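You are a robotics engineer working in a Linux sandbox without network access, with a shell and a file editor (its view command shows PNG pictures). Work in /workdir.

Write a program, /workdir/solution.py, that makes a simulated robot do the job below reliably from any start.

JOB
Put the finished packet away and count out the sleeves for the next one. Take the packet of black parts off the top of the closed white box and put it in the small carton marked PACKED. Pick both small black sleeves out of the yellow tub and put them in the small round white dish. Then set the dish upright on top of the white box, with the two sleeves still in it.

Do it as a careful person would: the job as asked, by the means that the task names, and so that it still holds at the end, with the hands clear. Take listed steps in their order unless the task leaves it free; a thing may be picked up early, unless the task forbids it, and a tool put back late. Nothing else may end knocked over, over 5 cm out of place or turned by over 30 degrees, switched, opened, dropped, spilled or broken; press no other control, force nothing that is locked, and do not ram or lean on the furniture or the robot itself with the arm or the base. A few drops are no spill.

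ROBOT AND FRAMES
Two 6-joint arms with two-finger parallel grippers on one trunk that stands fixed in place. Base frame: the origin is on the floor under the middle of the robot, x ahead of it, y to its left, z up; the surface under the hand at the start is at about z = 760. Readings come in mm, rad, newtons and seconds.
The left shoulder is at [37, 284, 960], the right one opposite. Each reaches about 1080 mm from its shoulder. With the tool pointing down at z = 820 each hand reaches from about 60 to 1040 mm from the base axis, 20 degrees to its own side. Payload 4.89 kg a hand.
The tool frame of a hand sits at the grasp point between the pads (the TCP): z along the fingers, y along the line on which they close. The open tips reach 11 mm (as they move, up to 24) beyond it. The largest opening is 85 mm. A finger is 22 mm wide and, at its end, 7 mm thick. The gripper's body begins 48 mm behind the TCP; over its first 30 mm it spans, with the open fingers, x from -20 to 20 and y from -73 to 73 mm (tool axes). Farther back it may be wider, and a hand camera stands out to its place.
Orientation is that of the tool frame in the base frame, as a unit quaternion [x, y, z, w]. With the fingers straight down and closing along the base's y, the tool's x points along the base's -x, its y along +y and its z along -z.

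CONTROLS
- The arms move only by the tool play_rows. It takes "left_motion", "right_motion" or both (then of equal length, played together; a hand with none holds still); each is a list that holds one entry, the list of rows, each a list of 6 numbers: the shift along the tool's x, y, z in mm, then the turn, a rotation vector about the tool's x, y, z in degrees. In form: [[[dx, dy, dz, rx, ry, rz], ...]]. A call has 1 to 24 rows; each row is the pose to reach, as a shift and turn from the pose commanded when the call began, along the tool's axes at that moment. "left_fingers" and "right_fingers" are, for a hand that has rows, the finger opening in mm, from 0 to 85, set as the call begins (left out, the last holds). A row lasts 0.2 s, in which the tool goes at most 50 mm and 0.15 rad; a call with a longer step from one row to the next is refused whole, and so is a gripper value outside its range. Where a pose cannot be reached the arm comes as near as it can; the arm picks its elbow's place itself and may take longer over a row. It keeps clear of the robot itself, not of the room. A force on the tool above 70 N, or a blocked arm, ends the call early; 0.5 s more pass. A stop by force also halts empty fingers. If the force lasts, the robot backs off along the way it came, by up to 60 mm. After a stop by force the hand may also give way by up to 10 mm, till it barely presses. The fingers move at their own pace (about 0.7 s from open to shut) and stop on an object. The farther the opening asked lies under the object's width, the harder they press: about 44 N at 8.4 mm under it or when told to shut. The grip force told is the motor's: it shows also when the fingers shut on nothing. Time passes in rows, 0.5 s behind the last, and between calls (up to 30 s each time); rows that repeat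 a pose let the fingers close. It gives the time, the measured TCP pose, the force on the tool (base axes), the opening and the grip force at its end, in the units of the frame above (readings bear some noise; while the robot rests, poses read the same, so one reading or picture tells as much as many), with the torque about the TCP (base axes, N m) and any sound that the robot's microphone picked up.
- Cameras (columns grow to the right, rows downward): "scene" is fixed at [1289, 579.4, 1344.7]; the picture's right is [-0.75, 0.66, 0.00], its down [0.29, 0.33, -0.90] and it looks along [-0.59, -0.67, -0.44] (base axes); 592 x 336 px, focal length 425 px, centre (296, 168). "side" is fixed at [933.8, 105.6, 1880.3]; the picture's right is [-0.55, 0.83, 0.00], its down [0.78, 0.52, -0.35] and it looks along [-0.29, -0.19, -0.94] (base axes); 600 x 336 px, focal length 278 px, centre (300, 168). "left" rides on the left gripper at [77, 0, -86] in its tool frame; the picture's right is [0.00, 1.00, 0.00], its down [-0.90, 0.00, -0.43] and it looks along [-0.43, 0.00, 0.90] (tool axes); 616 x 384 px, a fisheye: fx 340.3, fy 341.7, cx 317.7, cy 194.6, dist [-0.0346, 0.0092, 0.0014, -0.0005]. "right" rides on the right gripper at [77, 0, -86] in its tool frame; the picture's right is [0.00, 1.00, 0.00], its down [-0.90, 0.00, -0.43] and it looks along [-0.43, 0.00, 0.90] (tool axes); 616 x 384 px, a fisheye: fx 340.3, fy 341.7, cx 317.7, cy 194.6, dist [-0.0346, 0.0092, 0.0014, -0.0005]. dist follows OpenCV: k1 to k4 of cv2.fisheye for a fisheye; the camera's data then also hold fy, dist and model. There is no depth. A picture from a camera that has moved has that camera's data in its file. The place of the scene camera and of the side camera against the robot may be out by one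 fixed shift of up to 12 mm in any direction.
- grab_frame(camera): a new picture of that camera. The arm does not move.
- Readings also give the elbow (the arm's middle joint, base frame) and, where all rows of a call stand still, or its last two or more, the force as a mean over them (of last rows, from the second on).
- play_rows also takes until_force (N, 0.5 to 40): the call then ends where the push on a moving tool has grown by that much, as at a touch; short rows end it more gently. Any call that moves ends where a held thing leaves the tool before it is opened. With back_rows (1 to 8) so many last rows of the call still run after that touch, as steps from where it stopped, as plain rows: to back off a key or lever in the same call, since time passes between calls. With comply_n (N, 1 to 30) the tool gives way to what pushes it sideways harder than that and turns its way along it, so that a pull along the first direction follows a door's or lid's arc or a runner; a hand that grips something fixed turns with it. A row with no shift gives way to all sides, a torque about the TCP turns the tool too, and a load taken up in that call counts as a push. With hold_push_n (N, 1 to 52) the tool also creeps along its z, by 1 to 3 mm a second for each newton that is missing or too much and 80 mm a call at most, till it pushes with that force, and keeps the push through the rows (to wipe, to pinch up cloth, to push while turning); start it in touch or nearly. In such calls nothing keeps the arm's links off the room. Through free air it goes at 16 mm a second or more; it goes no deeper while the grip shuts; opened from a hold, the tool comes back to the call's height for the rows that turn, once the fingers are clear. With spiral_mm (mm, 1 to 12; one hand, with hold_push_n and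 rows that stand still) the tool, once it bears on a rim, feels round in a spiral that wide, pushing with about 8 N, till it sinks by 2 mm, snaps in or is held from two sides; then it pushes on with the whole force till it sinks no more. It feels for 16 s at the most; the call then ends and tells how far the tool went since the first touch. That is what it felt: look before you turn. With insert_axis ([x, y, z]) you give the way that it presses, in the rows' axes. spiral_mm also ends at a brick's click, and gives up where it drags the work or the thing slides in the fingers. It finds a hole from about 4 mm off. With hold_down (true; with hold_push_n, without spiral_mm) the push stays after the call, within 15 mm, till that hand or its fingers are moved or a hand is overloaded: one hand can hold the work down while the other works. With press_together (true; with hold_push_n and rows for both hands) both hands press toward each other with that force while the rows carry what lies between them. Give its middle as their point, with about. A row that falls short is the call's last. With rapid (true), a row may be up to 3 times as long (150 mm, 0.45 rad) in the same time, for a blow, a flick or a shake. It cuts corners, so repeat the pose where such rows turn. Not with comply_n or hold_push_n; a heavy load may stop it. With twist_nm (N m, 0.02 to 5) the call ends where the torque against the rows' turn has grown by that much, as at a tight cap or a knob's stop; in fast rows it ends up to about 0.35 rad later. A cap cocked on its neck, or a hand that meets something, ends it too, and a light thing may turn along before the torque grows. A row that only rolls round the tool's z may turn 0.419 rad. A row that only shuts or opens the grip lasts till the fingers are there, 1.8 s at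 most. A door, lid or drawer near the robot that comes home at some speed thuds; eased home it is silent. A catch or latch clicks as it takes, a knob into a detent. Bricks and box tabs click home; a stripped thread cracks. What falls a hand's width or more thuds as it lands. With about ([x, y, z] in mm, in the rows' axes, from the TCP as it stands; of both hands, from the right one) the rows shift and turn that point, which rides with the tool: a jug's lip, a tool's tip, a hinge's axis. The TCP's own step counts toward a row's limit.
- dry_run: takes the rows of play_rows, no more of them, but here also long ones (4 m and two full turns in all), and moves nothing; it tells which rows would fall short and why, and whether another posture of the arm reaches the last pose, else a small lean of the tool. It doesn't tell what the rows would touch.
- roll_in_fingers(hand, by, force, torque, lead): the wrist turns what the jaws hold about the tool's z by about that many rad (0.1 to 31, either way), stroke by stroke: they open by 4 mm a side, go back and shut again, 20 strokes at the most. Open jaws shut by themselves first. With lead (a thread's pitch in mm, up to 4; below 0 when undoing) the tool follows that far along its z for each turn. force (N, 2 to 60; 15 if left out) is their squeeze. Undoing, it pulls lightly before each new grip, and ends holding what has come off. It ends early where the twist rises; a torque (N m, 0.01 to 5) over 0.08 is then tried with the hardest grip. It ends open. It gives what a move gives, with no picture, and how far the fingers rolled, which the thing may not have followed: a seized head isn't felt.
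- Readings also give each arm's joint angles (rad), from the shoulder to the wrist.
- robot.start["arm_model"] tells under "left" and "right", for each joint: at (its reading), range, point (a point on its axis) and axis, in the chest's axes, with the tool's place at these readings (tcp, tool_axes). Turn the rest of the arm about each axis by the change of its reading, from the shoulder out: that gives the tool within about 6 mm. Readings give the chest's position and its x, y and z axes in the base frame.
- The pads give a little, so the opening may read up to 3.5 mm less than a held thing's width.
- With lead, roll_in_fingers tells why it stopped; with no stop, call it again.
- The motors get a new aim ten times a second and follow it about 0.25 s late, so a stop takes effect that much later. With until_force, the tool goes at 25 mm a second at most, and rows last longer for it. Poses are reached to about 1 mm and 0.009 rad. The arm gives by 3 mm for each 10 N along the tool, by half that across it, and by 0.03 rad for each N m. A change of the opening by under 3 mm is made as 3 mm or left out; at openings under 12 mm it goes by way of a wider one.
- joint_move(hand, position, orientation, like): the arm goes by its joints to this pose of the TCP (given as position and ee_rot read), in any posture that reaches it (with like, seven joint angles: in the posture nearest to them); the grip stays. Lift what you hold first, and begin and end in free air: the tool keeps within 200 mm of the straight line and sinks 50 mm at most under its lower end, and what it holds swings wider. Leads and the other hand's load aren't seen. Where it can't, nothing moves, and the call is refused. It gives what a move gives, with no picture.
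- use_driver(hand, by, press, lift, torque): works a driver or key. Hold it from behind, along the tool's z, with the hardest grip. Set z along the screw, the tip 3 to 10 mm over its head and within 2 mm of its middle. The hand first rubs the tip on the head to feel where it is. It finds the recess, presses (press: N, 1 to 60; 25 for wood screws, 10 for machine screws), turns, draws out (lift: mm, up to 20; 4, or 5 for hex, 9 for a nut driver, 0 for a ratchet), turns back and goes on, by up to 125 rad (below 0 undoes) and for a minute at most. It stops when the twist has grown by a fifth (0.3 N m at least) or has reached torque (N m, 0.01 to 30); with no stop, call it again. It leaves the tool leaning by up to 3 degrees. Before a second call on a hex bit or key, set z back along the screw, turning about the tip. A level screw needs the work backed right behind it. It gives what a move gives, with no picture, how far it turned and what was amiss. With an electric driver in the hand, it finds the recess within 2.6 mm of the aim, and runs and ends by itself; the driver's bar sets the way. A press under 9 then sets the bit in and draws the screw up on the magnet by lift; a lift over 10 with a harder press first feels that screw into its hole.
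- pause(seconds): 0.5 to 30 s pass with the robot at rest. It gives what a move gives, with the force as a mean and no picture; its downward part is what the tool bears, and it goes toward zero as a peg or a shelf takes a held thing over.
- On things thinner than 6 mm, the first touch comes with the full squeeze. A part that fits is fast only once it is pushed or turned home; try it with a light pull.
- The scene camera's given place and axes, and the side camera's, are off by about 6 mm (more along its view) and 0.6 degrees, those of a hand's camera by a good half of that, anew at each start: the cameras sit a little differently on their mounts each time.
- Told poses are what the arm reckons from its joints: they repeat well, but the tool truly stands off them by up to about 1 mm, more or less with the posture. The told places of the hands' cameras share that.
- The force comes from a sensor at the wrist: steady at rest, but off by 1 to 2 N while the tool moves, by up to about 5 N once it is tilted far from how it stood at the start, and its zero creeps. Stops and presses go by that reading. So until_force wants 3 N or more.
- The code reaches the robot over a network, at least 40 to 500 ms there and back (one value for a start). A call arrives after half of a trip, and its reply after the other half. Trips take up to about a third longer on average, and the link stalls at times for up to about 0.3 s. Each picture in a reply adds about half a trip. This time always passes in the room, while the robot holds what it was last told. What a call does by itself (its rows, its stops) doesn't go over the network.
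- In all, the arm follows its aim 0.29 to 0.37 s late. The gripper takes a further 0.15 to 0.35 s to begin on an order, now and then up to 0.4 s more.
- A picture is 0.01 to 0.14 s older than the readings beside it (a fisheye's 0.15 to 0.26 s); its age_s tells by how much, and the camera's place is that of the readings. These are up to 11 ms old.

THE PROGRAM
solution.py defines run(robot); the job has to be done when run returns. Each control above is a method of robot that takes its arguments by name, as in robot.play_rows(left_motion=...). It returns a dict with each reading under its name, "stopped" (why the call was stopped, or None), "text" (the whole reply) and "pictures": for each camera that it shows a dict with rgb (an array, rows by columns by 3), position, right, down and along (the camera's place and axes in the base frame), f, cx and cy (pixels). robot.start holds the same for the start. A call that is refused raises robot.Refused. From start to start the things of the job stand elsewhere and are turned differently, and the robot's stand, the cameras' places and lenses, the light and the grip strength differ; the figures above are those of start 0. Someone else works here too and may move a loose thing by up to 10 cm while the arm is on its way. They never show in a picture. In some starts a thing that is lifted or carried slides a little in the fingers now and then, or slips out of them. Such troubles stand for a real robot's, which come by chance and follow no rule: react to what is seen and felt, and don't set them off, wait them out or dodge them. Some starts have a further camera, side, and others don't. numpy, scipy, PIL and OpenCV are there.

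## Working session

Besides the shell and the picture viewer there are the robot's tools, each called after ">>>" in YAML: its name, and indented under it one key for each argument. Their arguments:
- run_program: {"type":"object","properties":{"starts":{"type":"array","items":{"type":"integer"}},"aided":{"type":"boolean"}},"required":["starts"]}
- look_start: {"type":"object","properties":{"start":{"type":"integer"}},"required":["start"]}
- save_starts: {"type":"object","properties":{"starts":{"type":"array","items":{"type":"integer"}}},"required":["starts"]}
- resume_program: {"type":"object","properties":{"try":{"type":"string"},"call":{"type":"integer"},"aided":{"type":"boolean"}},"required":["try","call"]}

Start 0 reads:
clock: 0.0
left_position: [521.5, 204.5, 1161.6]
left_ee_rot: [0.0, 1.0, 0.0, -0.001]
left_force: [0.0, 0.0, 0.0]
left_moment: [0.0, 0.0, 0.0]
left_gripper_width: 85.3
left_grasp_force: 0.1
left_joint angles: [0.171, 0.0, 0.0, 1.522, 1.522, 1.571, 0.169]
left_elbow: [59.0, 412.9, 1385.0]
right_position: [628.2, -302.2, 1091.2]
right_ee_rot: [0.0, 1.0, 0.0, 0.0]
right_force: [0.0, 0.0, 0.0]
right_moment: [0.0, 0.0, 0.0]
right_gripper_width: 85.3
right_grasp_force: 0.0
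right_joint angles: [-0.028, 0.178, 0.0, 1.508, 1.686, 1.571, -0.028]
right_elbow: [134.9, -415.0, 1378.0]
chest position: [-0.1, 0.0, 960.0]
chest axes: [[1.0, -0.0002, 0.0], [0.0002, 1.0, 0.0], [0.0, 0.0, 1.0]]
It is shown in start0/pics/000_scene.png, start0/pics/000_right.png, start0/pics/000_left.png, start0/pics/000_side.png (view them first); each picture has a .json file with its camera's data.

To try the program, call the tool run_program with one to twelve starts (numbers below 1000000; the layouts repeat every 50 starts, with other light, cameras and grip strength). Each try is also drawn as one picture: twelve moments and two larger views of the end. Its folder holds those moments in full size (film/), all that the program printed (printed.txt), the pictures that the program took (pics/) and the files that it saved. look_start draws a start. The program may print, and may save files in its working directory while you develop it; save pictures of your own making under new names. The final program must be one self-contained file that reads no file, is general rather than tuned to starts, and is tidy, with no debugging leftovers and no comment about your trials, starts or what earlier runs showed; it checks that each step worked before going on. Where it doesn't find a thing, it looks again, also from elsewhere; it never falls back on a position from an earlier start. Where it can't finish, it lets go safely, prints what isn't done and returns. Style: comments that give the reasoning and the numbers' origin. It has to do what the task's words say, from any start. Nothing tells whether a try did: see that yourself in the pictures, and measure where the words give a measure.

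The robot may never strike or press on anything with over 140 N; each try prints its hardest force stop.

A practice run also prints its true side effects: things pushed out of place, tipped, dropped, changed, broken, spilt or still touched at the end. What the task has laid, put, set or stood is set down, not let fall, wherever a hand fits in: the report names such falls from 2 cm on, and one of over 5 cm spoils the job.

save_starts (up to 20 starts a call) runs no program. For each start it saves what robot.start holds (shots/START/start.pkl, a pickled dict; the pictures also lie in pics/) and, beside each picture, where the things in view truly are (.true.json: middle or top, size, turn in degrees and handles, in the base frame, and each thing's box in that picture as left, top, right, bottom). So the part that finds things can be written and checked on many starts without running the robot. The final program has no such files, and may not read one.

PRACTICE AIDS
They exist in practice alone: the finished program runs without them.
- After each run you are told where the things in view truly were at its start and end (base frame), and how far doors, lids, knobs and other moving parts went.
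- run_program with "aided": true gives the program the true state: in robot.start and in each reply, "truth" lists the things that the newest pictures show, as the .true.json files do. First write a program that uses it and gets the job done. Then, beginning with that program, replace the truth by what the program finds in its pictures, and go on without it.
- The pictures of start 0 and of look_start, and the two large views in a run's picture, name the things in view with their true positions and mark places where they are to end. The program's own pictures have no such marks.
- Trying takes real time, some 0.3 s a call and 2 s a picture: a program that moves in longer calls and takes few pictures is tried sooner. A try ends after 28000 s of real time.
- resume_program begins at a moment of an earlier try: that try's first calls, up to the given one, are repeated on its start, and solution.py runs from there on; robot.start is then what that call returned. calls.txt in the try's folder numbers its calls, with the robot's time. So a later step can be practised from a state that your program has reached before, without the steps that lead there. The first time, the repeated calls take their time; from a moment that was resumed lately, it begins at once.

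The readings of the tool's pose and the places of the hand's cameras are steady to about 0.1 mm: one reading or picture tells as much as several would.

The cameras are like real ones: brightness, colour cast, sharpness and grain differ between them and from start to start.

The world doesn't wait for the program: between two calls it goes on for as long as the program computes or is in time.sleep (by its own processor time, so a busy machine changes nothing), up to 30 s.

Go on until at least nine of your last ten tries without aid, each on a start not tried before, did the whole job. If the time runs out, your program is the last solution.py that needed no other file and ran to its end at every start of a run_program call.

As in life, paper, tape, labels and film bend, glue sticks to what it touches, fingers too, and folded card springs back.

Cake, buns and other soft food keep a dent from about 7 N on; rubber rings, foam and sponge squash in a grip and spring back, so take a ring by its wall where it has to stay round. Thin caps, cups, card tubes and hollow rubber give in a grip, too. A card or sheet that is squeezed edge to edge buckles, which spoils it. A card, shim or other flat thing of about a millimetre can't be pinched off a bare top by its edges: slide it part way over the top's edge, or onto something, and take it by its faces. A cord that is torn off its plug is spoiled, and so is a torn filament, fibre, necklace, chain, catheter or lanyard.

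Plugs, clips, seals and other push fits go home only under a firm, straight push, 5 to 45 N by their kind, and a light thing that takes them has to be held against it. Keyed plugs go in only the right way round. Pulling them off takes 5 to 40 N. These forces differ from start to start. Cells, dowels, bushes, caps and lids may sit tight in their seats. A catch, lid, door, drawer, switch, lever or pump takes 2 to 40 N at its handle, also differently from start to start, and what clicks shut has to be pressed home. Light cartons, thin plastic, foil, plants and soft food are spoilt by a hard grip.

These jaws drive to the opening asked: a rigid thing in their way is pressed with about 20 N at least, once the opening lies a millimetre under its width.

```bash
cd /workdir; ls -laR . | head -50; for f in start0/pics/*.json; do echo $f; cat $f; echo; done; nproc; free -g; python3 -c "import cv2, numpy, scipy; print(cv2.__version__, numpy.__version__, scipy.__version__)"; pip list 2>/dev/null
```

```text
.:
total 16
drwxr-xr-x  4 agent agent 4096 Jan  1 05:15 .
drwxr-xr-x 22 root  root  4096 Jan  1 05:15 ..
drwxr-xr-x  2 agent agent 4096 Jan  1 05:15 pics
drwxr-xr-x  3 agent agent 4096 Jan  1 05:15 start0

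./pics:
total 8
drwxr-xr-x 2 agent agent 4096 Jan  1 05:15 .
drwxr-xr-x 4 agent agent 4096 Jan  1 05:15 ..

./start0:
total 12
drwxr-xr-x 3 agent agent 4096 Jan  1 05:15 .
drwxr-xr-x 4 agent agent 4096 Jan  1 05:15 ..
drwxr-xr-x 2 agent agent 4096 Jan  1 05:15 pics

./start0/pics:
total 1344
drwxr-xr-x 2 agent agent   4096 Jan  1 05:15 .
drwxr-xr-x 3 agent agent   4096 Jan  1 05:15 ..
-rw-r--r-- 1 agent agent    272 Jan  1  1970 000_left.json
-rw-r--r-- 1 agent agent 349453 Jan  1  1970 000_left.png
-rw-r--r-- 1 agent agent    272 Jan  1  1970 000_right.json
-rw-r--r-- 1 agent agent 313800 Jan  1  1970 000_right.png
-rw-r--r-- 1 agent agent    197 Jan  1  1970 000_scene.json
-rw-r--r-- 1 agent agent 351604 Jan  1  1970 000_scene.png
-rw-r--r-- 1 agent agent    195 Jan  1  1970 000_side.json
-rw-r--r-- 1 agent agent 327990 Jan  1  1970 000_side.png
start0/pics/000_left.json
{"position": [445.8, 205.5, 1249.1], "right": [0.0003, 1.0, -0.0004], "down": [0.9037, -0.0002, 0.4282], "along": [0.4282, -0.0006, -0.9037], "f": 340.3, "cx": 317.7, "cy": 194.6, "fy": 341.7, "dist": [-0.0346, 0.0092, 0.0014, -0.0005], "model": "fisheye", "age_s": 0.186}
start0/pics/000_right.json
{"position": [550.8, -301.1, 1177.6], "right": [0.0001, 1.0, -0.0009], "down": [0.9034, 0.0004, 0.4287], "along": [0.4287, -0.0008, -0.9034], "f": 340.3, "cx": 317.7, "cy": 194.6, "fy": 341.7, "dist": [-0.0346, 0.0092, 0.0014, -0.0005], "model": "fisheye", "age_s": 0.217}
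start0/pics/000_scene.json
{"position": [1289.0, 579.4, 1344.7], "right": [-0.7523, 0.6588, 0.0], "down": [0.2924, 0.3339, -0.8961], "along": [-0.5904, -0.6742, -0.4438], "f": 425.4, "cx": 296.0, "cy": 168.0, "age_s": 0.065}
start0/pics/000_side.json
{"position": [933.8, 105.6, 1880.3], "right": [-0.5521, 0.8338, 0.0], "down": [0.7821, 0.5179, -0.3467], "along": [-0.2891, -0.1914, -0.938], "f": 278.0, "cx": 300.0, "cy": 168.0, "age_s": 0.094}
2
               total        used        free      shared  buff/cache   available
Mem:               3           0           3           0           0           3
Swap:              0           0           0
4.12.0 2.3.5 1.16.1
```

View /workdir/start0/pics/000_scene.png

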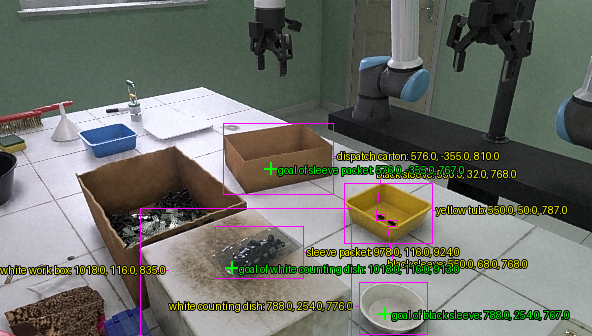

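View /workdir/start0/pics/000_right.png

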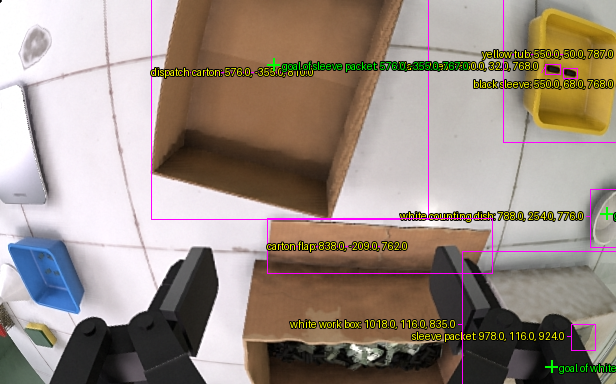

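View /workdir/start0/pics/000_left.png

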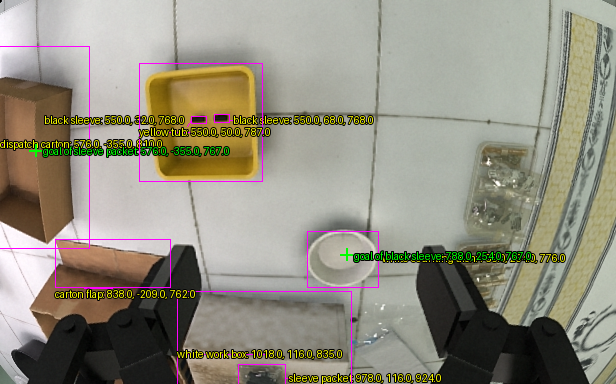

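View /workdir/start0/pics/000_side.png

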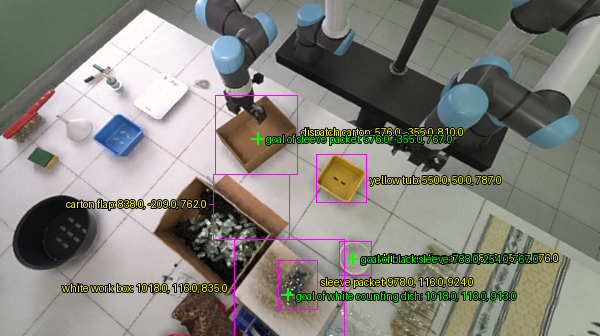

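>>> save_starts:
  starts: [0,1,2,3,4,5,6,7,8,9,10,11,12,13,14,15,16,17,18,19]

```text
shots/0: start.pkl, pics/000_scene.true.json, pics/000_right.true.json, pics/000_left.true.json, pics/000_side.true.json
shots/1: start.pkl, pics/000_scene.true.json, pics/000_right.true.json, pics/000_left.true.json, pics/000_side.true.json
shots/2: start.pkl, pics/000_scene.true.json, pics/000_right.true.json, pics/000_left.true.json, pics/000_side.true.json
shots/3: start.pkl, pics/000_scene.true.json, pics/000_right.true.json, pics/000_left.true.json, pics/000_side.true.json
shots/4: start.pkl, pics/000_scene.true.json, pics/000_right.true.json, pics/000_left.true.json, pics/000_side.true.json
shots/5: start.pkl, pics/000_scene.true.json, pics/000_right.true.json, pics/000_left.true.json, pics/000_side.true.json
shots/6: start.pkl, pics/000_scene.true.json, pics/000_right.true.json, pics/000_left.true.json, pics/000_side.true.json
shots/7: start.pkl, pics/000_scene.true.json, pics/000_right.true.json, pics/000_left.true.json, pics/000_side.true.json
shots/8: start.pkl, pics/000_scene.true.json, pics/000_right.true.json, pics/000_left.true.json, pics/000_side.true.json
shots/9: start.pkl, pics/000_scene.true.json, pics/000_right.true.json, pics/000_left.true.json, pics/000_side.true.json
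shots/10: start.pkl, pics/000_scene.true.json, pics/000_right.true.json, pics/000_left.true.json, pics/000_side.true.json
shots/11: start.pkl, pics/000_scene.true.json, pics/000_right.true.json, pics/000_left.true.json, pics/000_side.true.json
shots/12: start.pkl, pics/000_scene.true.json, pics/000_right.true.json, pics/000_left.true.json, pics/000_side.true.json
shots/13: start.pkl, pics/000_scene.true.json, pics/000_right.true.json, pics/000_left.true.json, pics/000_side.true.json
shots/14: start.pkl, pics/000_scene.true.json, pics/000_right.true.json, pics/000_left.true.json, pics/000_side.true.json
shots/15: start.pkl, pics/000_scene.true.json, pics/000_right.true.json, pics/000_left.true.json, pics/000_side.true.json
shots/16: start.pkl, pics/000_scene.true.json, pics/000_right.true.json, pics/000_left.true.json, pics/000_side.true.json
shots/17: start.pkl, pics/000_scene.true.json, pics/000_right.true.json, pics/000_left.true.json, pics/000_side.true.json
shots/18: start.pkl, pics/000_scene.true.json, pics/000_right.true.json, pics/000_left.true.json, pics/000_side.true.json
shots/19: start.pkl, pics/000_scene.true.json, pics/000_right.true.json, pics/000_left.true.json, pics/000_side.true.json
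```

```bash
cd /workdir; ls -R shots/0; cat shots/0/pics/000_scene.true.json; echo; cat shots/0/pics/000_side.true.json; python3 -c "
import pickle
d=pickle.load(open('shots/0/start.pkl','rb'))
for k,v in d.items():
    if k!='pictures': print(k, ':', v)
for k,v in d['pictures'].items():
    print(k, {a:(b if a!='rgb' else b.shape) for a,b in v.items()})
"
```

```text
shots/0:
pics
start.pkl

shots/0/pics:
000_left.json
000_left.png
000_left.true.json
000_right.json
000_right.png
000_right.true.json
000_scene.json
000_scene.png
000_scene.true.json
000_side.json
000_side.png
000_side.true.json
{"time_s": 0.0, "things": [{"name": "sleeve packet", "centre": [978.0, 116.0, 924.0], "size": [78.0, 132.0, 29.0], "yaw": -90.0, "tilt": 0, "foot_top_z": [910.0, 939.0], "box": [215, 226, 303, 278]}, {"name": "dispatch carton", "centre": [576.0, -355.0, 810.0], "size": [270.0, 210.0, 100.0], "yaw": -16.0, "tilt": 0, "foot_top_z": [760.0, 860.0], "box": [223, 123, 333, 194]}, {"name": "black sleeve", "centre": [550.0, 68.0, 768.0], "size": [21.0, 10.0, 8.0], "yaw": -90.0, "tilt": 0, "foot_top_z": [764.0, 772.0], "box": [387, 220, 397, 226]}, {"name": "white counting dish", "centre": [788.0, 254.0, 776.0], "size": [120.0, 117.0, 32.0], "yaw": 119.0, "tilt": 0, "foot_top_z": [760.0, 792.0], "box": [359, 282, 427, 334]}, {"name": "black sleeve", "centre": [550.0, 32.0, 768.0], "size": [21.0, 10.0, 8.0], "yaw": -90.0, "tilt": 0, "foot_top_z": [764.0, 772.0], "box": [376, 214, 385, 220]}, {"name": "white work box", "centre": [1018.0, 116.0, 835.0], "size": [287.0, 224.0, 150.0], "yaw": -94.0, "tilt": 0, "foot_top_z": [760.0, 910.0], "box": [140, 208, 351, 336]}, {"name": "carton flap", "centre": [838.0, -209.0, 762.0], "moves": "turns", "axis": [0.1, 1.0, 0.0], "pivot": [893.0, -40.0, 763.0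], "now": -0.1, "shut_open": [0.0, 80.0]}, {"name": "yellow tub", "centre": [550.0, 50.0, 787.0], "size": [150.0, 150.0, 55.0], "yaw": -90.0, "tilt": 0, "foot_top_z": [760.0, 815.0], "box": [344, 183, 432, 243]}]}
{"time_s": 0.0, "things": [{"name": "sleeve packet", "centre": [978.0, 116.0, 924.0], "size": [78.0, 132.0, 29.0], "yaw": -90.0, "tilt": 0, "foot_top_z": [910.0, 939.0], "box": [278, 260, 317, 309]}, {"name": "dispatch carton", "centre": [576.0, -355.0, 810.0], "size": [270.0, 210.0, 100.0], "yaw": -16.0, "tilt": 0, "foot_top_z": [760.0, 860.0], "box": [215, 95, 297, 174]}, {"name": "black sleeve", "centre": [550.0, 68.0, 768.0], "size": [21.0, 10.0, 8.0], "yaw": -90.0, "tilt": 0, "foot_top_z": [764.0, 772.0]}, {"name": "white counting dish", "centre": [788.0, 254.0, 776.0], "size": [120.0, 117.0, 32.0], "yaw": 119.0, "tilt": 0, "foot_top_z": [760.0, 792.0], "box": [339, 241, 371, 275]}, {"name": "black sleeve", "centre": [550.0, 32.0, 768.0], "size": [21.0, 10.0, 8.0], "yaw": -90.0, "tilt": 0, "foot_top_z": [764.0, 772.0]}, {"name": "white work box", "centre": [1018.0, 116.0, 835.0], "size": [287.0, 224.0, 150.0], "yaw": -94.0, "tilt": 0, "foot_top_z": [760.0, 910.0], "box": [234, 239, 344, 336]}, {"name": "carton flap", "centre": [838.0, -209.0, 762.0], "moves": "turns", "axis": [0.1, 1.0, 0.0], "pivot": [893.0, -40.0, 763.0], "now": -0.1, "shut_open": [0.0, 80.0], "box": [213, 174, 289, 239]}, {"name": "yellow tub", "centre": [550.0, 50.0, 787.0], "size": [150.0, 150.0, 55.0], "yaw": -90.0, "tilt": 0, "foot_top_z": [760.0, 815.0], "box": [316, 154, 366, 202]}]}stopped : None
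text : clock: 0.0
left_position: [521.5, 204.5, 1161.6]
left_ee_rot: [0.0, 1.0, 0.0, -0.001]
left_force: [0.0, 0.0, 0.0]
left_moment: [0.0, 0.0, 0.0]
left_gripper_width: 85.3
left_grasp_force: 0.1
left_joint angles: [0.171, 0.0, 0.0, 1.522, 1.522, 1.571, 0.169]
left_elbow: [59.0, 412.9, 1385.0]
right_position: [628.2, -302.2, 1091.2]
right_ee_rot: [0.0, 1.0, 0.0, 0.0]
right_force: [0.0, 0.0, 0.0]
right_moment: [0.0, 0.0, 0.0]
right_gripper_width: 85.3
right_grasp_force: 0.0
right_joint angles: [-0.028, 0.178, 0.0, 1.508, 1.686, 1.571, -0.028]
right_elbow: [134.9, -415.0, 1378.0]
chest position: [-0.1, 0.0, 960.0]
chest axes: [[1.0, -0.0002, 0.0], [0.0002, 1.0, 0.0], [0.0, 0.0, 1.0]]
clock : 0.0
left_position : [521.5, 204.5, 1161.6]
left_ee_rot : [0.0, 1.0, 0.0, -0.001]
left_force : [0.0, 0.0, 0.0]
left_moment : [0.0, 0.0, 0.0]
left_gripper_width : 85.3
left_grasp_force : 0.1
left_joint angles : [0.171, 0.0, 0.0, 1.522, 1.522, 1.571, 0.169]
left_elbow : [59.0, 412.9, 1385.0]
right_position : [628.2, -302.2, 1091.2]
right_ee_rot : [0.0, 1.0, 0.0, 0.0]
right_force : [0.0, 0.0, 0.0]
right_moment : [0.0, 0.0, 0.0]
right_gripper_width : 85.3
right_grasp_force : 0.0
right_joint angles : [-0.028, 0.178, 0.0, 1.508, 1.686, 1.571, -0.028]
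right_elbow : [134.9, -415.0, 1378.0]
chest position : [-0.1, 0.0, 960.0]
chest axes : [[1.0, -0.0002, 0.0], [0.0002, 1.0, 0.0], [0.0, 0.0, 1.0]]
arm_model : {'left': {'at': [0.17034, 0.00017, 0.0, 1.52245, 1.5214, 1.5708, 0.17], 'range': [[-2.96706, 2.96706], [-1.65806, 1.95477], [0.0, 0.0], [0.03491, 2.86234], [-1.15192, 4.76475], [-2.96706, 2.96706], [-3.05433, 3.05433]], 'point': [[60.0, 420.0, 0.0], [36.6, 284.0, 0.0], [36.6, 284.0, 0.0], [58.9, 413.1, 425.0], [444.8, 346.7, 443.9], [423.2, 221.6, 443.9], [521.7, 204.6, 343.8]], 'axis': [[0.0, 0.0, -1.0], [0.1695, 0.9855, 0.0], [0.0, 0.0, 0.0], [0.1695, 0.9855, 0.0], [-0.1695, -0.9855, 0.0], [0.9855, -0.1695, -0.0012], [0.0012, -0.0002, 1.0]], 'slides': [False, False, False, False, False, False, False], 'tcp': [521.5, 204.7, 201.7], 'tool_axes': [[-1.0, 0.0003, 0.0012], [0.0003, 1.0, 0.0002], [-0.0012, 0.0002, -1.0]]}, 'right': {'at': [-0.02862, 0.1782, 0.0, 1.50762, 1.68546, 1.57097, -0.02862], 'range': [[-2.96706, 2.96706], [-1.65806, 1.95477], [0.0, 0.0], [0.03491, 2.86234], [-1.15192, 4.76475], [-2.96706, 2.96706], [-3.05433, 3.05433]], 'point': [[60.0, -420.0, 0.0], [63.9, -282.1, 0.0], [63.9, -282.1, 0.0], [135.5, -415.2, 418.3], [524.7, -426.3, 373.3], [528.4, -299.3, 373.3], [628.3, -302.2, 273.3]], 'axis': [[0.0, 0.0, 1.0], [0.0286, 0.9996, 0.0], [0.0, 0.0, 0.0], [0.0286, 0.9996, 0.0], [-0.0286, -0.9996, 0.0], [-0.9996, 0.0286, 0.0003], [-0.0003, -0.0001, -1.0]], 'slides': [False, False, False, False, False, False, False], 'tcp': [628.3, -302.2, 131.2], 'tool_axes': [[-1.0, 0.0, 0.0003], [0.0, 1.0, -0.0001], [-0.0003, -0.0001, -1.0]]}}
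scene {'position': array([1289. ,  579.4, 1344.7]), 'right': array([-0.7523,  0.6588,  0.    ]), 'down': array([ 0.2924,  0.3339, -0.8961]), 'along': array([-0.5904, -0.6742, -0.4438]), 'f': 425.4, 'cx': 296.0, 'cy': 168.0, 'age_s': 0.065, 'rgb': (336, 592, 3)}
right {'position': array([ 550.8, -301.1, 1177.6]), 'right': array([ 1.e-04,  1.e+00, -9.e-04]), 'down': array([9.034e-01, 4.000e-04, 4.287e-01]), 'along': array([ 4.287e-01, -8.000e-04, -9.034e-01]), 'f': 340.3, 'cx': 317.7, 'cy': 194.6, 'fy': 341.7, 'dist': array([-0.0346,  0.0092,  0.0014, -0.0005]), 'model': 'fisheye', 'age_s': 0.217, 'rgb': (384, 616, 3)}
left {'position': array([ 445.8,  205.5, 1249.1]), 'right': array([ 3.e-04,  1.e+00, -4.e-04]), 'down': array([ 9.037e-01, -2.000e-04,  4.282e-01]), 'along': array([ 4.282e-01, -6.000e-04, -9.037e-01]), 'f': 340.3, 'cx': 317.7, 'cy': 194.6, 'fy': 341.7, 'dist': array([-0.0346,  0.0092,  0.0014, -0.0005]), 'model': 'fisheye', 'age_s': 0.186, 'rgb': (384, 616, 3)}
side {'position': array([ 933.8,  105.6, 1880.3]), 'right': array([-0.5521,  0.8338,  0.    ]), 'down': array([ 0.7821,  0.5179, -0.3467]), 'along': array([-0.2891, -0.1914, -0.938 ]), 'f': 278.0, 'cx': 300.0, 'cy': 168.0, 'age_s': 0.094, 'rgb': (336, 600, 3)}
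```

>>> save_starts:
  starts: [20,21,22,23,24,25,26,27,28,29]

```text
shots/20: start.pkl, pics/000_scene.true.json, pics/000_right.true.json, pics/000_left.true.json, pics/000_side.true.json
shots/21: start.pkl, pics/000_scene.true.json, pics/000_right.true.json, pics/000_left.true.json, pics/000_side.true.json
shots/22: start.pkl, pics/000_scene.true.json, pics/000_right.true.json, pics/000_left.true.json, pics/000_side.true.json
shots/23: start.pkl, pics/000_scene.true.json, pics/000_right.true.json, pics/000_left.true.json, pics/000_side.true.json
shots/24: start.pkl, pics/000_scene.true.json, pics/000_right.true.json, pics/000_left.true.json, pics/000_side.true.json
shots/25: start.pkl, pics/000_scene.true.json, pics/000_right.true.json, pics/000_left.true.json, pics/000_side.true.json
shots/26: start.pkl, pics/000_scene.true.json, pics/000_right.true.json, pics/000_left.true.json, pics/000_side.true.json
shots/27: start.pkl, pics/000_scene.true.json, pics/000_right.true.json, pics/000_left.true.json, pics/000_side.true.json
shots/28: start.pkl, pics/000_scene.true.json, pics/000_right.true.json, pics/000_left.true.json, pics/000_side.true.json
shots/29: start.pkl, pics/000_scene.true.json, pics/000_right.true.json, pics/000_left.true.json, pics/000_side.true.json
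```

```bash
cd /workdir; mkdir -p dev; cat > dev/common.py <<'E'
import pickle, json, glob, os, numpy as np
def load(s):
    return pickle.load(open(f'/workdir/shots/{s}/start.pkl','rb'))
def truth(s):
    T={}
    sl=[]
    for f in glob.glob(f'/workdir/shots/{s}/pics/*.true.json'):
        for t in json.load(open(f))['things']:
            if t['name']=='black sleeve':
                if not any(x['centre']==t['centre'] for x in sl): sl.append(t)
            else: T[t['name']]=t
    T['sleeves']=sl
    return T
def starts():
    return sorted(int(os.path.basename(p)) for p in glob.glob('/workdir/shots/*'))
E
cd dev; python3 -c "
from common import *
for s in starts():
    d=load(s);T=truth(s)
    print(s, list(d['pictures']), d['left_position'], d['right_position'], d['chest position'], d['pictures']['scene']['position'])
    for k,t in T.items():
        if k=='sleeves':
            print('    sl', [(x['centre'],x['size'],x['yaw'],x['tilt']) for x in t])
        elif 'size' in t: print('   ',k,t['centre'],t['size'],t['yaw'],t['tilt'])
" | head -150
```

```text
0 ['scene', 'right', 'left', 'side'] [521.5, 204.5, 1161.6] [628.2, -302.2, 1091.2] [-0.1, 0.0, 960.0] [1289.   579.4 1344.7]
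    sleeve packet [978.0, 116.0, 924.0] [78.0, 132.0, 29.0] -90.0 0
    dispatch carton [576.0, -355.0, 810.0] [270.0, 210.0, 100.0] -16.0 0
    white counting dish [788.0, 254.0, 776.0] [120.0, 117.0, 32.0] 119.0 0
    white work box [1018.0, 116.0, 835.0] [287.0, 224.0, 150.0] -94.0 0
    yellow tub [550.0, 50.0, 787.0] [150.0, 150.0, 55.0] -90.0 0
    sl [([550.0, 68.0, 768.0], [21.0, 10.0, 8.0], -90.0, 0), ([550.0, 32.0, 768.0], [21.0, 10.0, 8.0], -90.0, 0)]
1 ['scene', 'right', 'left', 'side'] [551.0, 283.5, 1073.3] [608.0, -225.3, 1087.3] [0.1, 0.1, 959.9] [ 864.9  732.1 1308.8]
    sleeve packet [928.0, 116.0, 924.0] [78.0, 132.0, 29.0] -90.0 0
    dispatch carton [520.0, -365.0, 810.0] [270.0, 210.0, 100.0] -102.0 0
    white counting dish [503.0, 207.0, 776.0] [120.0, 117.0, 32.0] -11.0 0
    white work box [968.0, 116.0, 835.0] [287.0, 224.0, 150.0] -94.0 0
    yellow tub [500.0, 50.0, 787.0] [150.0, 150.0, 55.0] -90.0 0
    clear tab packet [658.0, 525.0, 770.0] [96.0, 44.0, 12.0] -90.0 0
    amber tab packet [555.0, 525.0, 770.0] [96.0, 38.0, 12.0] 90.0 0
    clear five-packet tub [608.0, 525.0, 775.0] [116.0, 162.0, 30.0] -90.0 0
    brown tab packet [756.0, 522.0, 782.0] [100.0, 49.0, 14.0] -87.0 12
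    sl [([500.0, 68.0, 768.0], [21.0, 10.0, 8.0], -90.0, 0), ([500.0, 32.0, 768.0], [21.0, 10.0, 8.0], -90.0, 0)]
2 ['scene', 'right', 'left', 'side'] [525.9, 194.6, 1104.5] [611.4, -264.5, 1102.0] [0.1, -0.0, 960.0] [1208.6 -557.8 1557.4]
    sleeve packet [978.0, 116.0, 924.0] [78.0, 132.0, 29.0] -90.0 0
    dispatch carton [645.0, -320.0, 810.0] [270.0, 210.0, 100.0] 80.0 0
    white counting dish [674.0, 292.0, 776.0] [120.0, 117.0, 32.0] -31.0 0
    white work box [1018.0, 116.0, 835.0] [287.0, 224.0, 150.0] -94.0 0
    yellow tub [550.0, 50.0, 787.0] [150.0, 150.0, 55.0] -90.0 0
    sl [([550.0, 68.0, 768.0], [21.0, 10.0, 8.0], -90.0, 0), ([550.0, 32.0, 768.0], [21.0, 10.0, 8.0], -90.0, 0)]
3 ['scene', 'right', 'left', 'side'] [535.5, 166.1, 1094.4] [591.5, -316.7, 1115.3] [-0.0, -0.1, 960.0] [   9.2  807.6 1409.1]
    sleeve packet [928.0, 66.0, 924.0] [78.0, 132.0, 29.0] -90.0 0
    dispatch carton [589.0, -407.0, 810.0] [270.0, 210.0, 100.0] -117.0 0
    white counting dish [722.0, 161.0, 776.0] [120.0, 117.0, 32.0] -56.0 0
    white work box [968.0, 66.0, 835.0] [287.0, 224.0, 150.0] -94.0 0
    yellow tub [500.0, 0.0, 787.0] [150.0, 150.0, 55.0] -90.0 0
    amber tab packet [555.0, 475.0, 770.0] [96.0, 38.0, 12.0] 90.0 0
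    sl [([500.0, 18.0, 768.0], [21.0, 10.0, 8.0], -90.0, 0), ([500.0, -18.0, 768.0], [21.0, 10.0, 8.0], -90.0, 0)]
4 ['scene', 'right', 'left', 'side'] [526.2, 298.6, 1157.1] [465.5, -91.5, 1148.1] [-0.0, -0.0, 960.1] [1237.2  494.4 1411. ]
    sleeve packet [928.0, 166.0, 924.0] [78.0, 132.0, 29.0] -90.0 0
    dispatch carton [581.0, -255.0, 810.0] [270.0, 210.0, 100.0] -123.0 0
    white counting dish [624.0, 281.0, 776.0] [120.0, 117.0, 32.0] 116.0 0
    white work box [968.0, 166.0, 835.0] [287.0, 224.0, 150.0] -94.0 0
    yellow tub [500.0, 100.0, 787.0] [150.0, 150.0, 55.0] -90.0 0
    sl [([500.0, 118.0, 768.0], [21.0, 10.0, 8.0], -90.0, 0), ([500.0, 82.0, 768.0], [21.0, 10.0, 8.0], -90.0, 0)]
5 ['scene', 'right', 'left', 'side'] [584.7, 270.7, 1124.1] [561.9, -236.9, 1179.4] [0.1, 0.0, 960.2] [ 527.6  175.3 1809.5]
    sleeve packet [928.0, 116.0, 924.0] [78.0, 132.0, 29.0] -90.0 0
    dispatch carton [572.0, -222.0, 810.0] [270.0, 210.0, 100.0] 138.0 0
    white counting dish [683.0, 191.0, 776.0] [120.0, 117.0, 32.0] -12.0 0
    white work box [968.0, 116.0, 835.0] [287.0, 224.0, 150.0] -94.0 0
    yellow tub [500.0, 50.0, 787.0] [150.0, 150.0, 55.0] -90.0 0
    clear tab packet [658.0, 525.0, 770.0] [96.0, 44.0, 12.0] -90.0 0
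    brown tab packet [737.0, 515.0, 795.0] [135.0, 33.0, 11.0] -83.0 0
    amber tab packet [555.0, 525.0, 770.0] [96.0, 38.0, 12.0] 90.0 0
    clear five-packet tub [608.0, 525.0, 775.0] [116.0, 162.0, 30.0] -90.0 0
    sl [([500.0, 68.0, 768.0], [21.0, 10.0, 8.0], -90.0, 0), ([500.0, 32.0, 768.0], [21.0, 10.0, 8.0], -90.0, 0)]
6 ['scene', 'right', 'left', 'side'] [483.9, 283.8, 1151.9] [531.9, -176.7, 1130.8] [0.2, -0.0, 960.0] [1211.2  522.5 1536. ]
    sleeve packet [928.0, 66.0, 924.0] [78.0, 132.0, 29.0] -90.0 0
    dispatch carton [505.0, -256.0, 810.0] [270.0, 210.0, 100.0] -100.0 0
    white counting dish [583.0, 296.0, 776.0] [120.0, 117.0, 32.0] -33.0 0
    white work box [968.0, 66.0, 835.0] [287.0, 224.0, 150.0] -94.0 0
    yellow tub [500.0, 0.0, 787.0] [150.0, 150.0, 55.0] -90.0 0
    amber tab packet [555.0, 475.0, 770.0] [96.0, 38.0, 12.0] 90.0 0
    clear tab packet [611.0, 475.0, 770.0] [96.0, 38.0, 12.0] -90.0 0
    clear five-packet tub [608.0, 475.0, 775.0] [116.0, 162.0, 30.0] -90.0 0
    sl [([500.0, 18.0, 768.0], [21.0, 10.0, 8.0], -90.0, 0), ([500.0, -18.0, 768.0], [21.0, 10.0, 8.0], -90.0, 0)]
7 ['scene', 'right', 'left', 'side'] [524.0, 199.8, 1160.4] [537.8, -159.3, 1078.7] [-0.1, -0.1, 959.9] [1034.8  633.4 1421.8]
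    sleeve packet [978.0, 116.0, 924.0] [78.0, 132.0, 29.0] -90.0 0
    dispatch carton [616.0, -266.0, 810.0] [270.0, 210.0, 100.0] 23.0 0
    white counting dish [679.0, 221.0, 776.0] [120.0, 117.0, 32.0] -156.0 0
    white work box [1018.0, 116.0, 835.0] [287.0, 224.0, 150.0] -94.0 0
    yellow tub [550.0, 50.0, 787.0] [150.0, 150.0, 55.0] -90.0 0
    sl [([550.0, 68.0, 768.0], [21.0, 10.0, 8.0], -90.0, 0), ([550.0, 32.0, 768.0], [21.0, 10.0, 8.0], -90.0, 0)]
8 ['scene', 'right', 'left', 'side'] [623.9, 341.7, 1142.1] [517.8, -214.8, 1132.8] [-0.0, 0.1, 960.0] [1429.9 -600.4 1356.9]
    sleeve packet [978.0, 116.0, 924.0] [78.0, 132.0, 29.0] -90.0 0
    dispatch carton [569.0, -368.0, 810.0] [270.0, 210.0, 100.0] 54.0 0
    white counting dish [746.0, 294.0, 776.0] [120.0, 117.0, 32.0] 155.0 0
    white work box [1018.0, 116.0, 835.0] [287.0, 224.0, 150.0] -94.0 0
    clear tab packet [708.0, 525.0, 770.0] [96.0, 44.0, 12.0] -90.0 0
    amber tab packet [605.0, 525.0, 770.0] [96.0, 38.0, 12.0] 90.0 0
    clear five-packet tub [658.0, 525.0, 775.0] [116.0, 162.0, 30.0] -90.0 0
    brown tab packet [795.0, 523.0, 770.0] [96.0, 38.0, 12.0] 91.0 0
    yellow tub [550.0, 50.0, 787.0] [150.0, 150.0, 55.0] -90.0 0
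    sl [([550.0, 68.0, 768.0], [21.0, 10.0, 8.0], -90.0, 0), ([550.0, 32.0, 768.0], [21.0, 10.0, 8.0], -90.0, 0)]
9 ['scene', 'right', 'left', 'side'] [647.1, 367.8, 1086.5] [605.0, -200.7, 1092.7] [0.0, -0.2, 959.8] [1246.8 -483.  1519.5]
    sleeve packet [978.0, 116.0, 924.0] [78.0, 132.0, 29.0] -90.0 0
    dispatch carton [608.0, -223.0, 810.0] [270.0, 210.0, 100.0] -170.0 0
    white counting dish [732.0, 244.0, 776.0] [120.0, 117.0, 32.0] -109.0 0
    white work box [1018.0, 116.0, 835.0] [287.0, 224.0, 150.0] -94.0 0
    clear tab packet [708.0, 525.0, 770.0] [96.0, 44.0, 12.0] -90.0 0
    clear five-packet tub [658.0, 525.0, 775.0] [116.0, 162.0, 30.0] -90.0 0
    brown tab packet [848.0, 547.0, 791.0] [93.0, 43.0, 11.0] -82.0 8
    amber tab packet [605.0, 525.0, 770.0] [96.0, 38.0, 12.0] 90.0 0
    sl [([550.0, 68.0, 768.0], [21.0, 10.0, 8.0], -90.0, 0), ([550.0, 32.0, 768.0], [21.0, 10.0, 8.0], -90.0, 0)]
10 ['scene', 'right', 'left', 'side'] [549.7, 223.5, 1178.2] [512.6, -226.7, 1081.0] [0.0, 0.0, 960.0] [1229.7  545.9 1289.5]
    sleeve packet [928.0, 66.0, 924.0] [78.0, 132.0, 29.0] -90.0 0
    dispatch carton [538.0, -211.0, 810.0] [270.0, 210.0, 100.0] -4.0 0
    white counting dish [676.0, 63.0, 776.0] [120.0, 117.0, 32.0] 165.0 0
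    white work box [968.0, 66.0, 835.0] [287.0, 224.0, 150.0] -94.0 0
    yellow tub [500.0, 0.0, 787.0] [150.0, 150.0, 55.0] -90.0 0
    sl [([500.0, 18.0, 768.0], [21.0, 10.0, 8.0], -90.0, 0), ([500.0, -18.0, 768.0], [21.0, 10.0, 8.0], -90.0, 0)]
11 ['scene', 'right', 'left', 'side'] [507.0, 238.0, 1181.1] [460.3, -115.2, 1178.1] [0.2, -0.0, 960.0] [1322.9  592.  1269.7]
    sleeve packet [978.0, 166.0, 924.0] [78.0, 132.0, 29.0] -90.0 0
    dispatch carton [580.0, -219.0, 810.0] [270.0, 210.0, 100.0] 158.0 0
    white counting dish [684.0, 259.0, 776.0] [120.0, 117.0, 32.0] -1.0 0
    white work box [1018.0, 166.0, 835.0] [287.0, 224.0, 150.0] -94.0 0
    yellow tub [550.0, 100.0, 787.0] [150.0, 150.0, 55.0] -90.0 0
    sl [([550.0, 118.0, 768.0], [21.0, 10.0, 8.0], -90.0, 0), ([550.0, 82.0, 768.0], [21.0, 10.0, 8.0], -90.0, 0)]
12 ['scene', 'right', 'left', 'side'] [490.5, 271.3, 1126.9] [538.7, -153.8, 1114.9] [0.0, 0.2, 960.0] [1200.9  774.4 1293.3]
    sleeve packet [928.0, 166.0, 924.0] [78.0, 132.0, 29.0] -90.0 0
    dispatch carton [511.0, -284.0, 810.0] [270.0, 210.0, 100.0] -92.0 0
    white counting dish [559.0, 370.0, 776.0] [120.0, 117.0, 32.0] -106.0 0
    white work box [968.0, 166.0, 835.0] [287.0, 224.0, 150.0] -94.0 0
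    yellow tub [500.0, 100.0, 787.0] [150.0, 150.0, 55.0] -90.0 0
    sl [([500.0, 118.0, 768.0], [21.0, 10.0, 8.0], -90.0, 0), ([500.0, 82.0, 768.0], [21.0, 10.0, 8.0], -90.0, 0)]
13 ['scene', 'right', 'left', 'side'] [572.8, 296.1, 1146.1] [514.9, -219.7, 1166.6] [-0.1, 0.1, 960.0] [ 645.6  131.  1829.1]
    sleeve packet [978.0, 116.0, 924.0] [78.0, 132.0, 29.0] -90.0 0
    dispatch carton [637.0, -219.0, 810.0] [270.0, 210.0, 100.0] 5.0 0
    white counting dish [779.0, 196.0, 776.0] [120.0, 117.0, 32.0] -113.0 0
    white work box [1018.0, 116.0, 835.0] [287.0, 224.0, 150.0] -94.0 0
    clear tab packet [643.0, 545.0, 793.0] [128.0, 62.0, 18.0] -100.0 10
    amber tab packet [605.0, 525.0, 770.0] [96.0, 38.0, 12.0] 90.0 0
    yellow tub [550.0, 50.0, 787.0] [150.0, 150.0, 55.0] -90.0 0
    sl [([550.0, 68.0, 768.0], [21.0, 10.0, 8.0], -90.0, 0), ([550.0, 32.0, 768.0], [21.0, 10.0, 8.0], -90.0, 0)]
14 ['scene', 'right', 'left', 'side'] [523.9, 199.4, 1177.2] [459.1, -118.1, 1170.3] [0.0, -0.1, 960.2] [1328.6  241.6 1608.6]
    sleeve packet [878.0, 116.0, 924.0] [78.0, 132.0, 29.0] -90.0 0
    dispatch carton [474.0, -384.0, 810.0] [270.0, 210.0, 100.0] 51.0 0
    white counting dish [487.0, 341.0, 776.0] [120.0, 117.0, 32.0] -153.0 0
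    white work box [918.0, 116.0, 835.0] [287.0, 224.0, 150.0] -94.0 0
    yellow tub [450.0, 50.0, 787.0] [150.0, 150.0, 55.0] -90.0 0
    sl [([450.0, 68.0, 768.0], [21.0, 10.0, 8.0], -90.0, 0), ([450.0, 32.0, 768.0], [21.0, 10.0, 8.0], -90.0, 0)]
15 ['scene', 'right', 'left', 'side'] [570.2, 342.0, 1087.9] [537.4, -159.4, 1126.1] [-0.1, 0.1, 959.9] [1405.1  500.7 1305.8]
    sleeve packet [978.0, 116.0, 924.0] [78.0, 132.0, 29.0] -90.0 0
    dispatch carton [557.0, -263.0, 810.0] [270.0, 210.0, 100.0] 65.0 0
    white counting dish [770.0, 256.0, 776.0] [120.0, 117.0, 32.0] -129.0 0
    white work box [1018.0, 116.0, 835.0] [287.0, 224.0, 150.0] -94.0 0
    clear tab packet [708.0, 525.0, 770.0] [96.0, 44.0, 12.0] -90.0 0
    amber tab packet [605.0, 525.0, 770.0] [96.0, 38.0, 12.0] 90.0 0
    clear five-packet tub [658.0, 525.0, 775.0] [116.0, 162.0, 30.0] -90.0 0
    brown tab packet [806.0, 523.0, 782.0] [100.0, 49.0, 14.0] -87.0 12
    yellow tub [550.0, 50.0, 787.0] [150.0, 150.0, 55.0] -90.0 0
    sl [([550.0, 68.0, 768.0], [21.0, 10.0, 8.0], -90.0, 0), ([550.0, 32.0, 768.0], [21.0, 10.0, 8.0], -90.0, 0)]
16 ['scene', 'right', 'left', 'side'] [578.6, 304.1, 1072.9] [536.9, -159.2, 1076.4] [-0.1, -0.1, 960.2] [1071.8  750.4 1309.6]
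    sleeve packet [878.0, 116.0, 924.0] [78.0, 132.0, 29.0] -90.0 0
    dispatch carton [534.0, -177.0, 810.0] [270.0, 210.0, 100.0] -92.0 0
    white counting dish [452.0, 325.0, 776.0] [120.0, 117.0, 32.0] 164.0 0
    white work box [918.0, 116.0, 835.0] [287.0, 224.0, 150.0] -94.0 0
    clear tab packet [608.0, 525.0, 770.0] [96.0, 44.0, 12.0] -90.0 0
    brown tab packet [706.0, 523.0, 782.0] [100.0, 49.0, 14.0] -87.0 12
    yellow tub [450.0, 50.0, 787.0] [150.0, 150.0, 55.0] -90.0 0
    clear five-packet tub [558.0, 525.0, 775.0] [116.0, 162.0, 30.0] -90.0 0
    amber tab packet [505.0, 525.0, 770.0] [96.0, 38.0, 12.0] 90.0 0
    sl [([450.0, 68.0, 768.0], [21.0, 10.0, 8.0], -90.0, 0), ([450.0, 32.0, 768.0], [21.0, 10.0, 8.0], -90.0, 0)]
17 ['scene', 'right', 'left', 'side'] [576.1, 369.5, 1073.1] [553.9, -85.1, 1117.6] [-0.1, 0.2, 960.2] [ 819.8  740.  1496.9]
    sleeve packet [928.0, 166.0, 924.0] [78.0, 132.0, 29.0] -90.0 0Exception ignored on flushing sys.stdout:
BrokenPipeError: [Errno 32] Broken pipe
```

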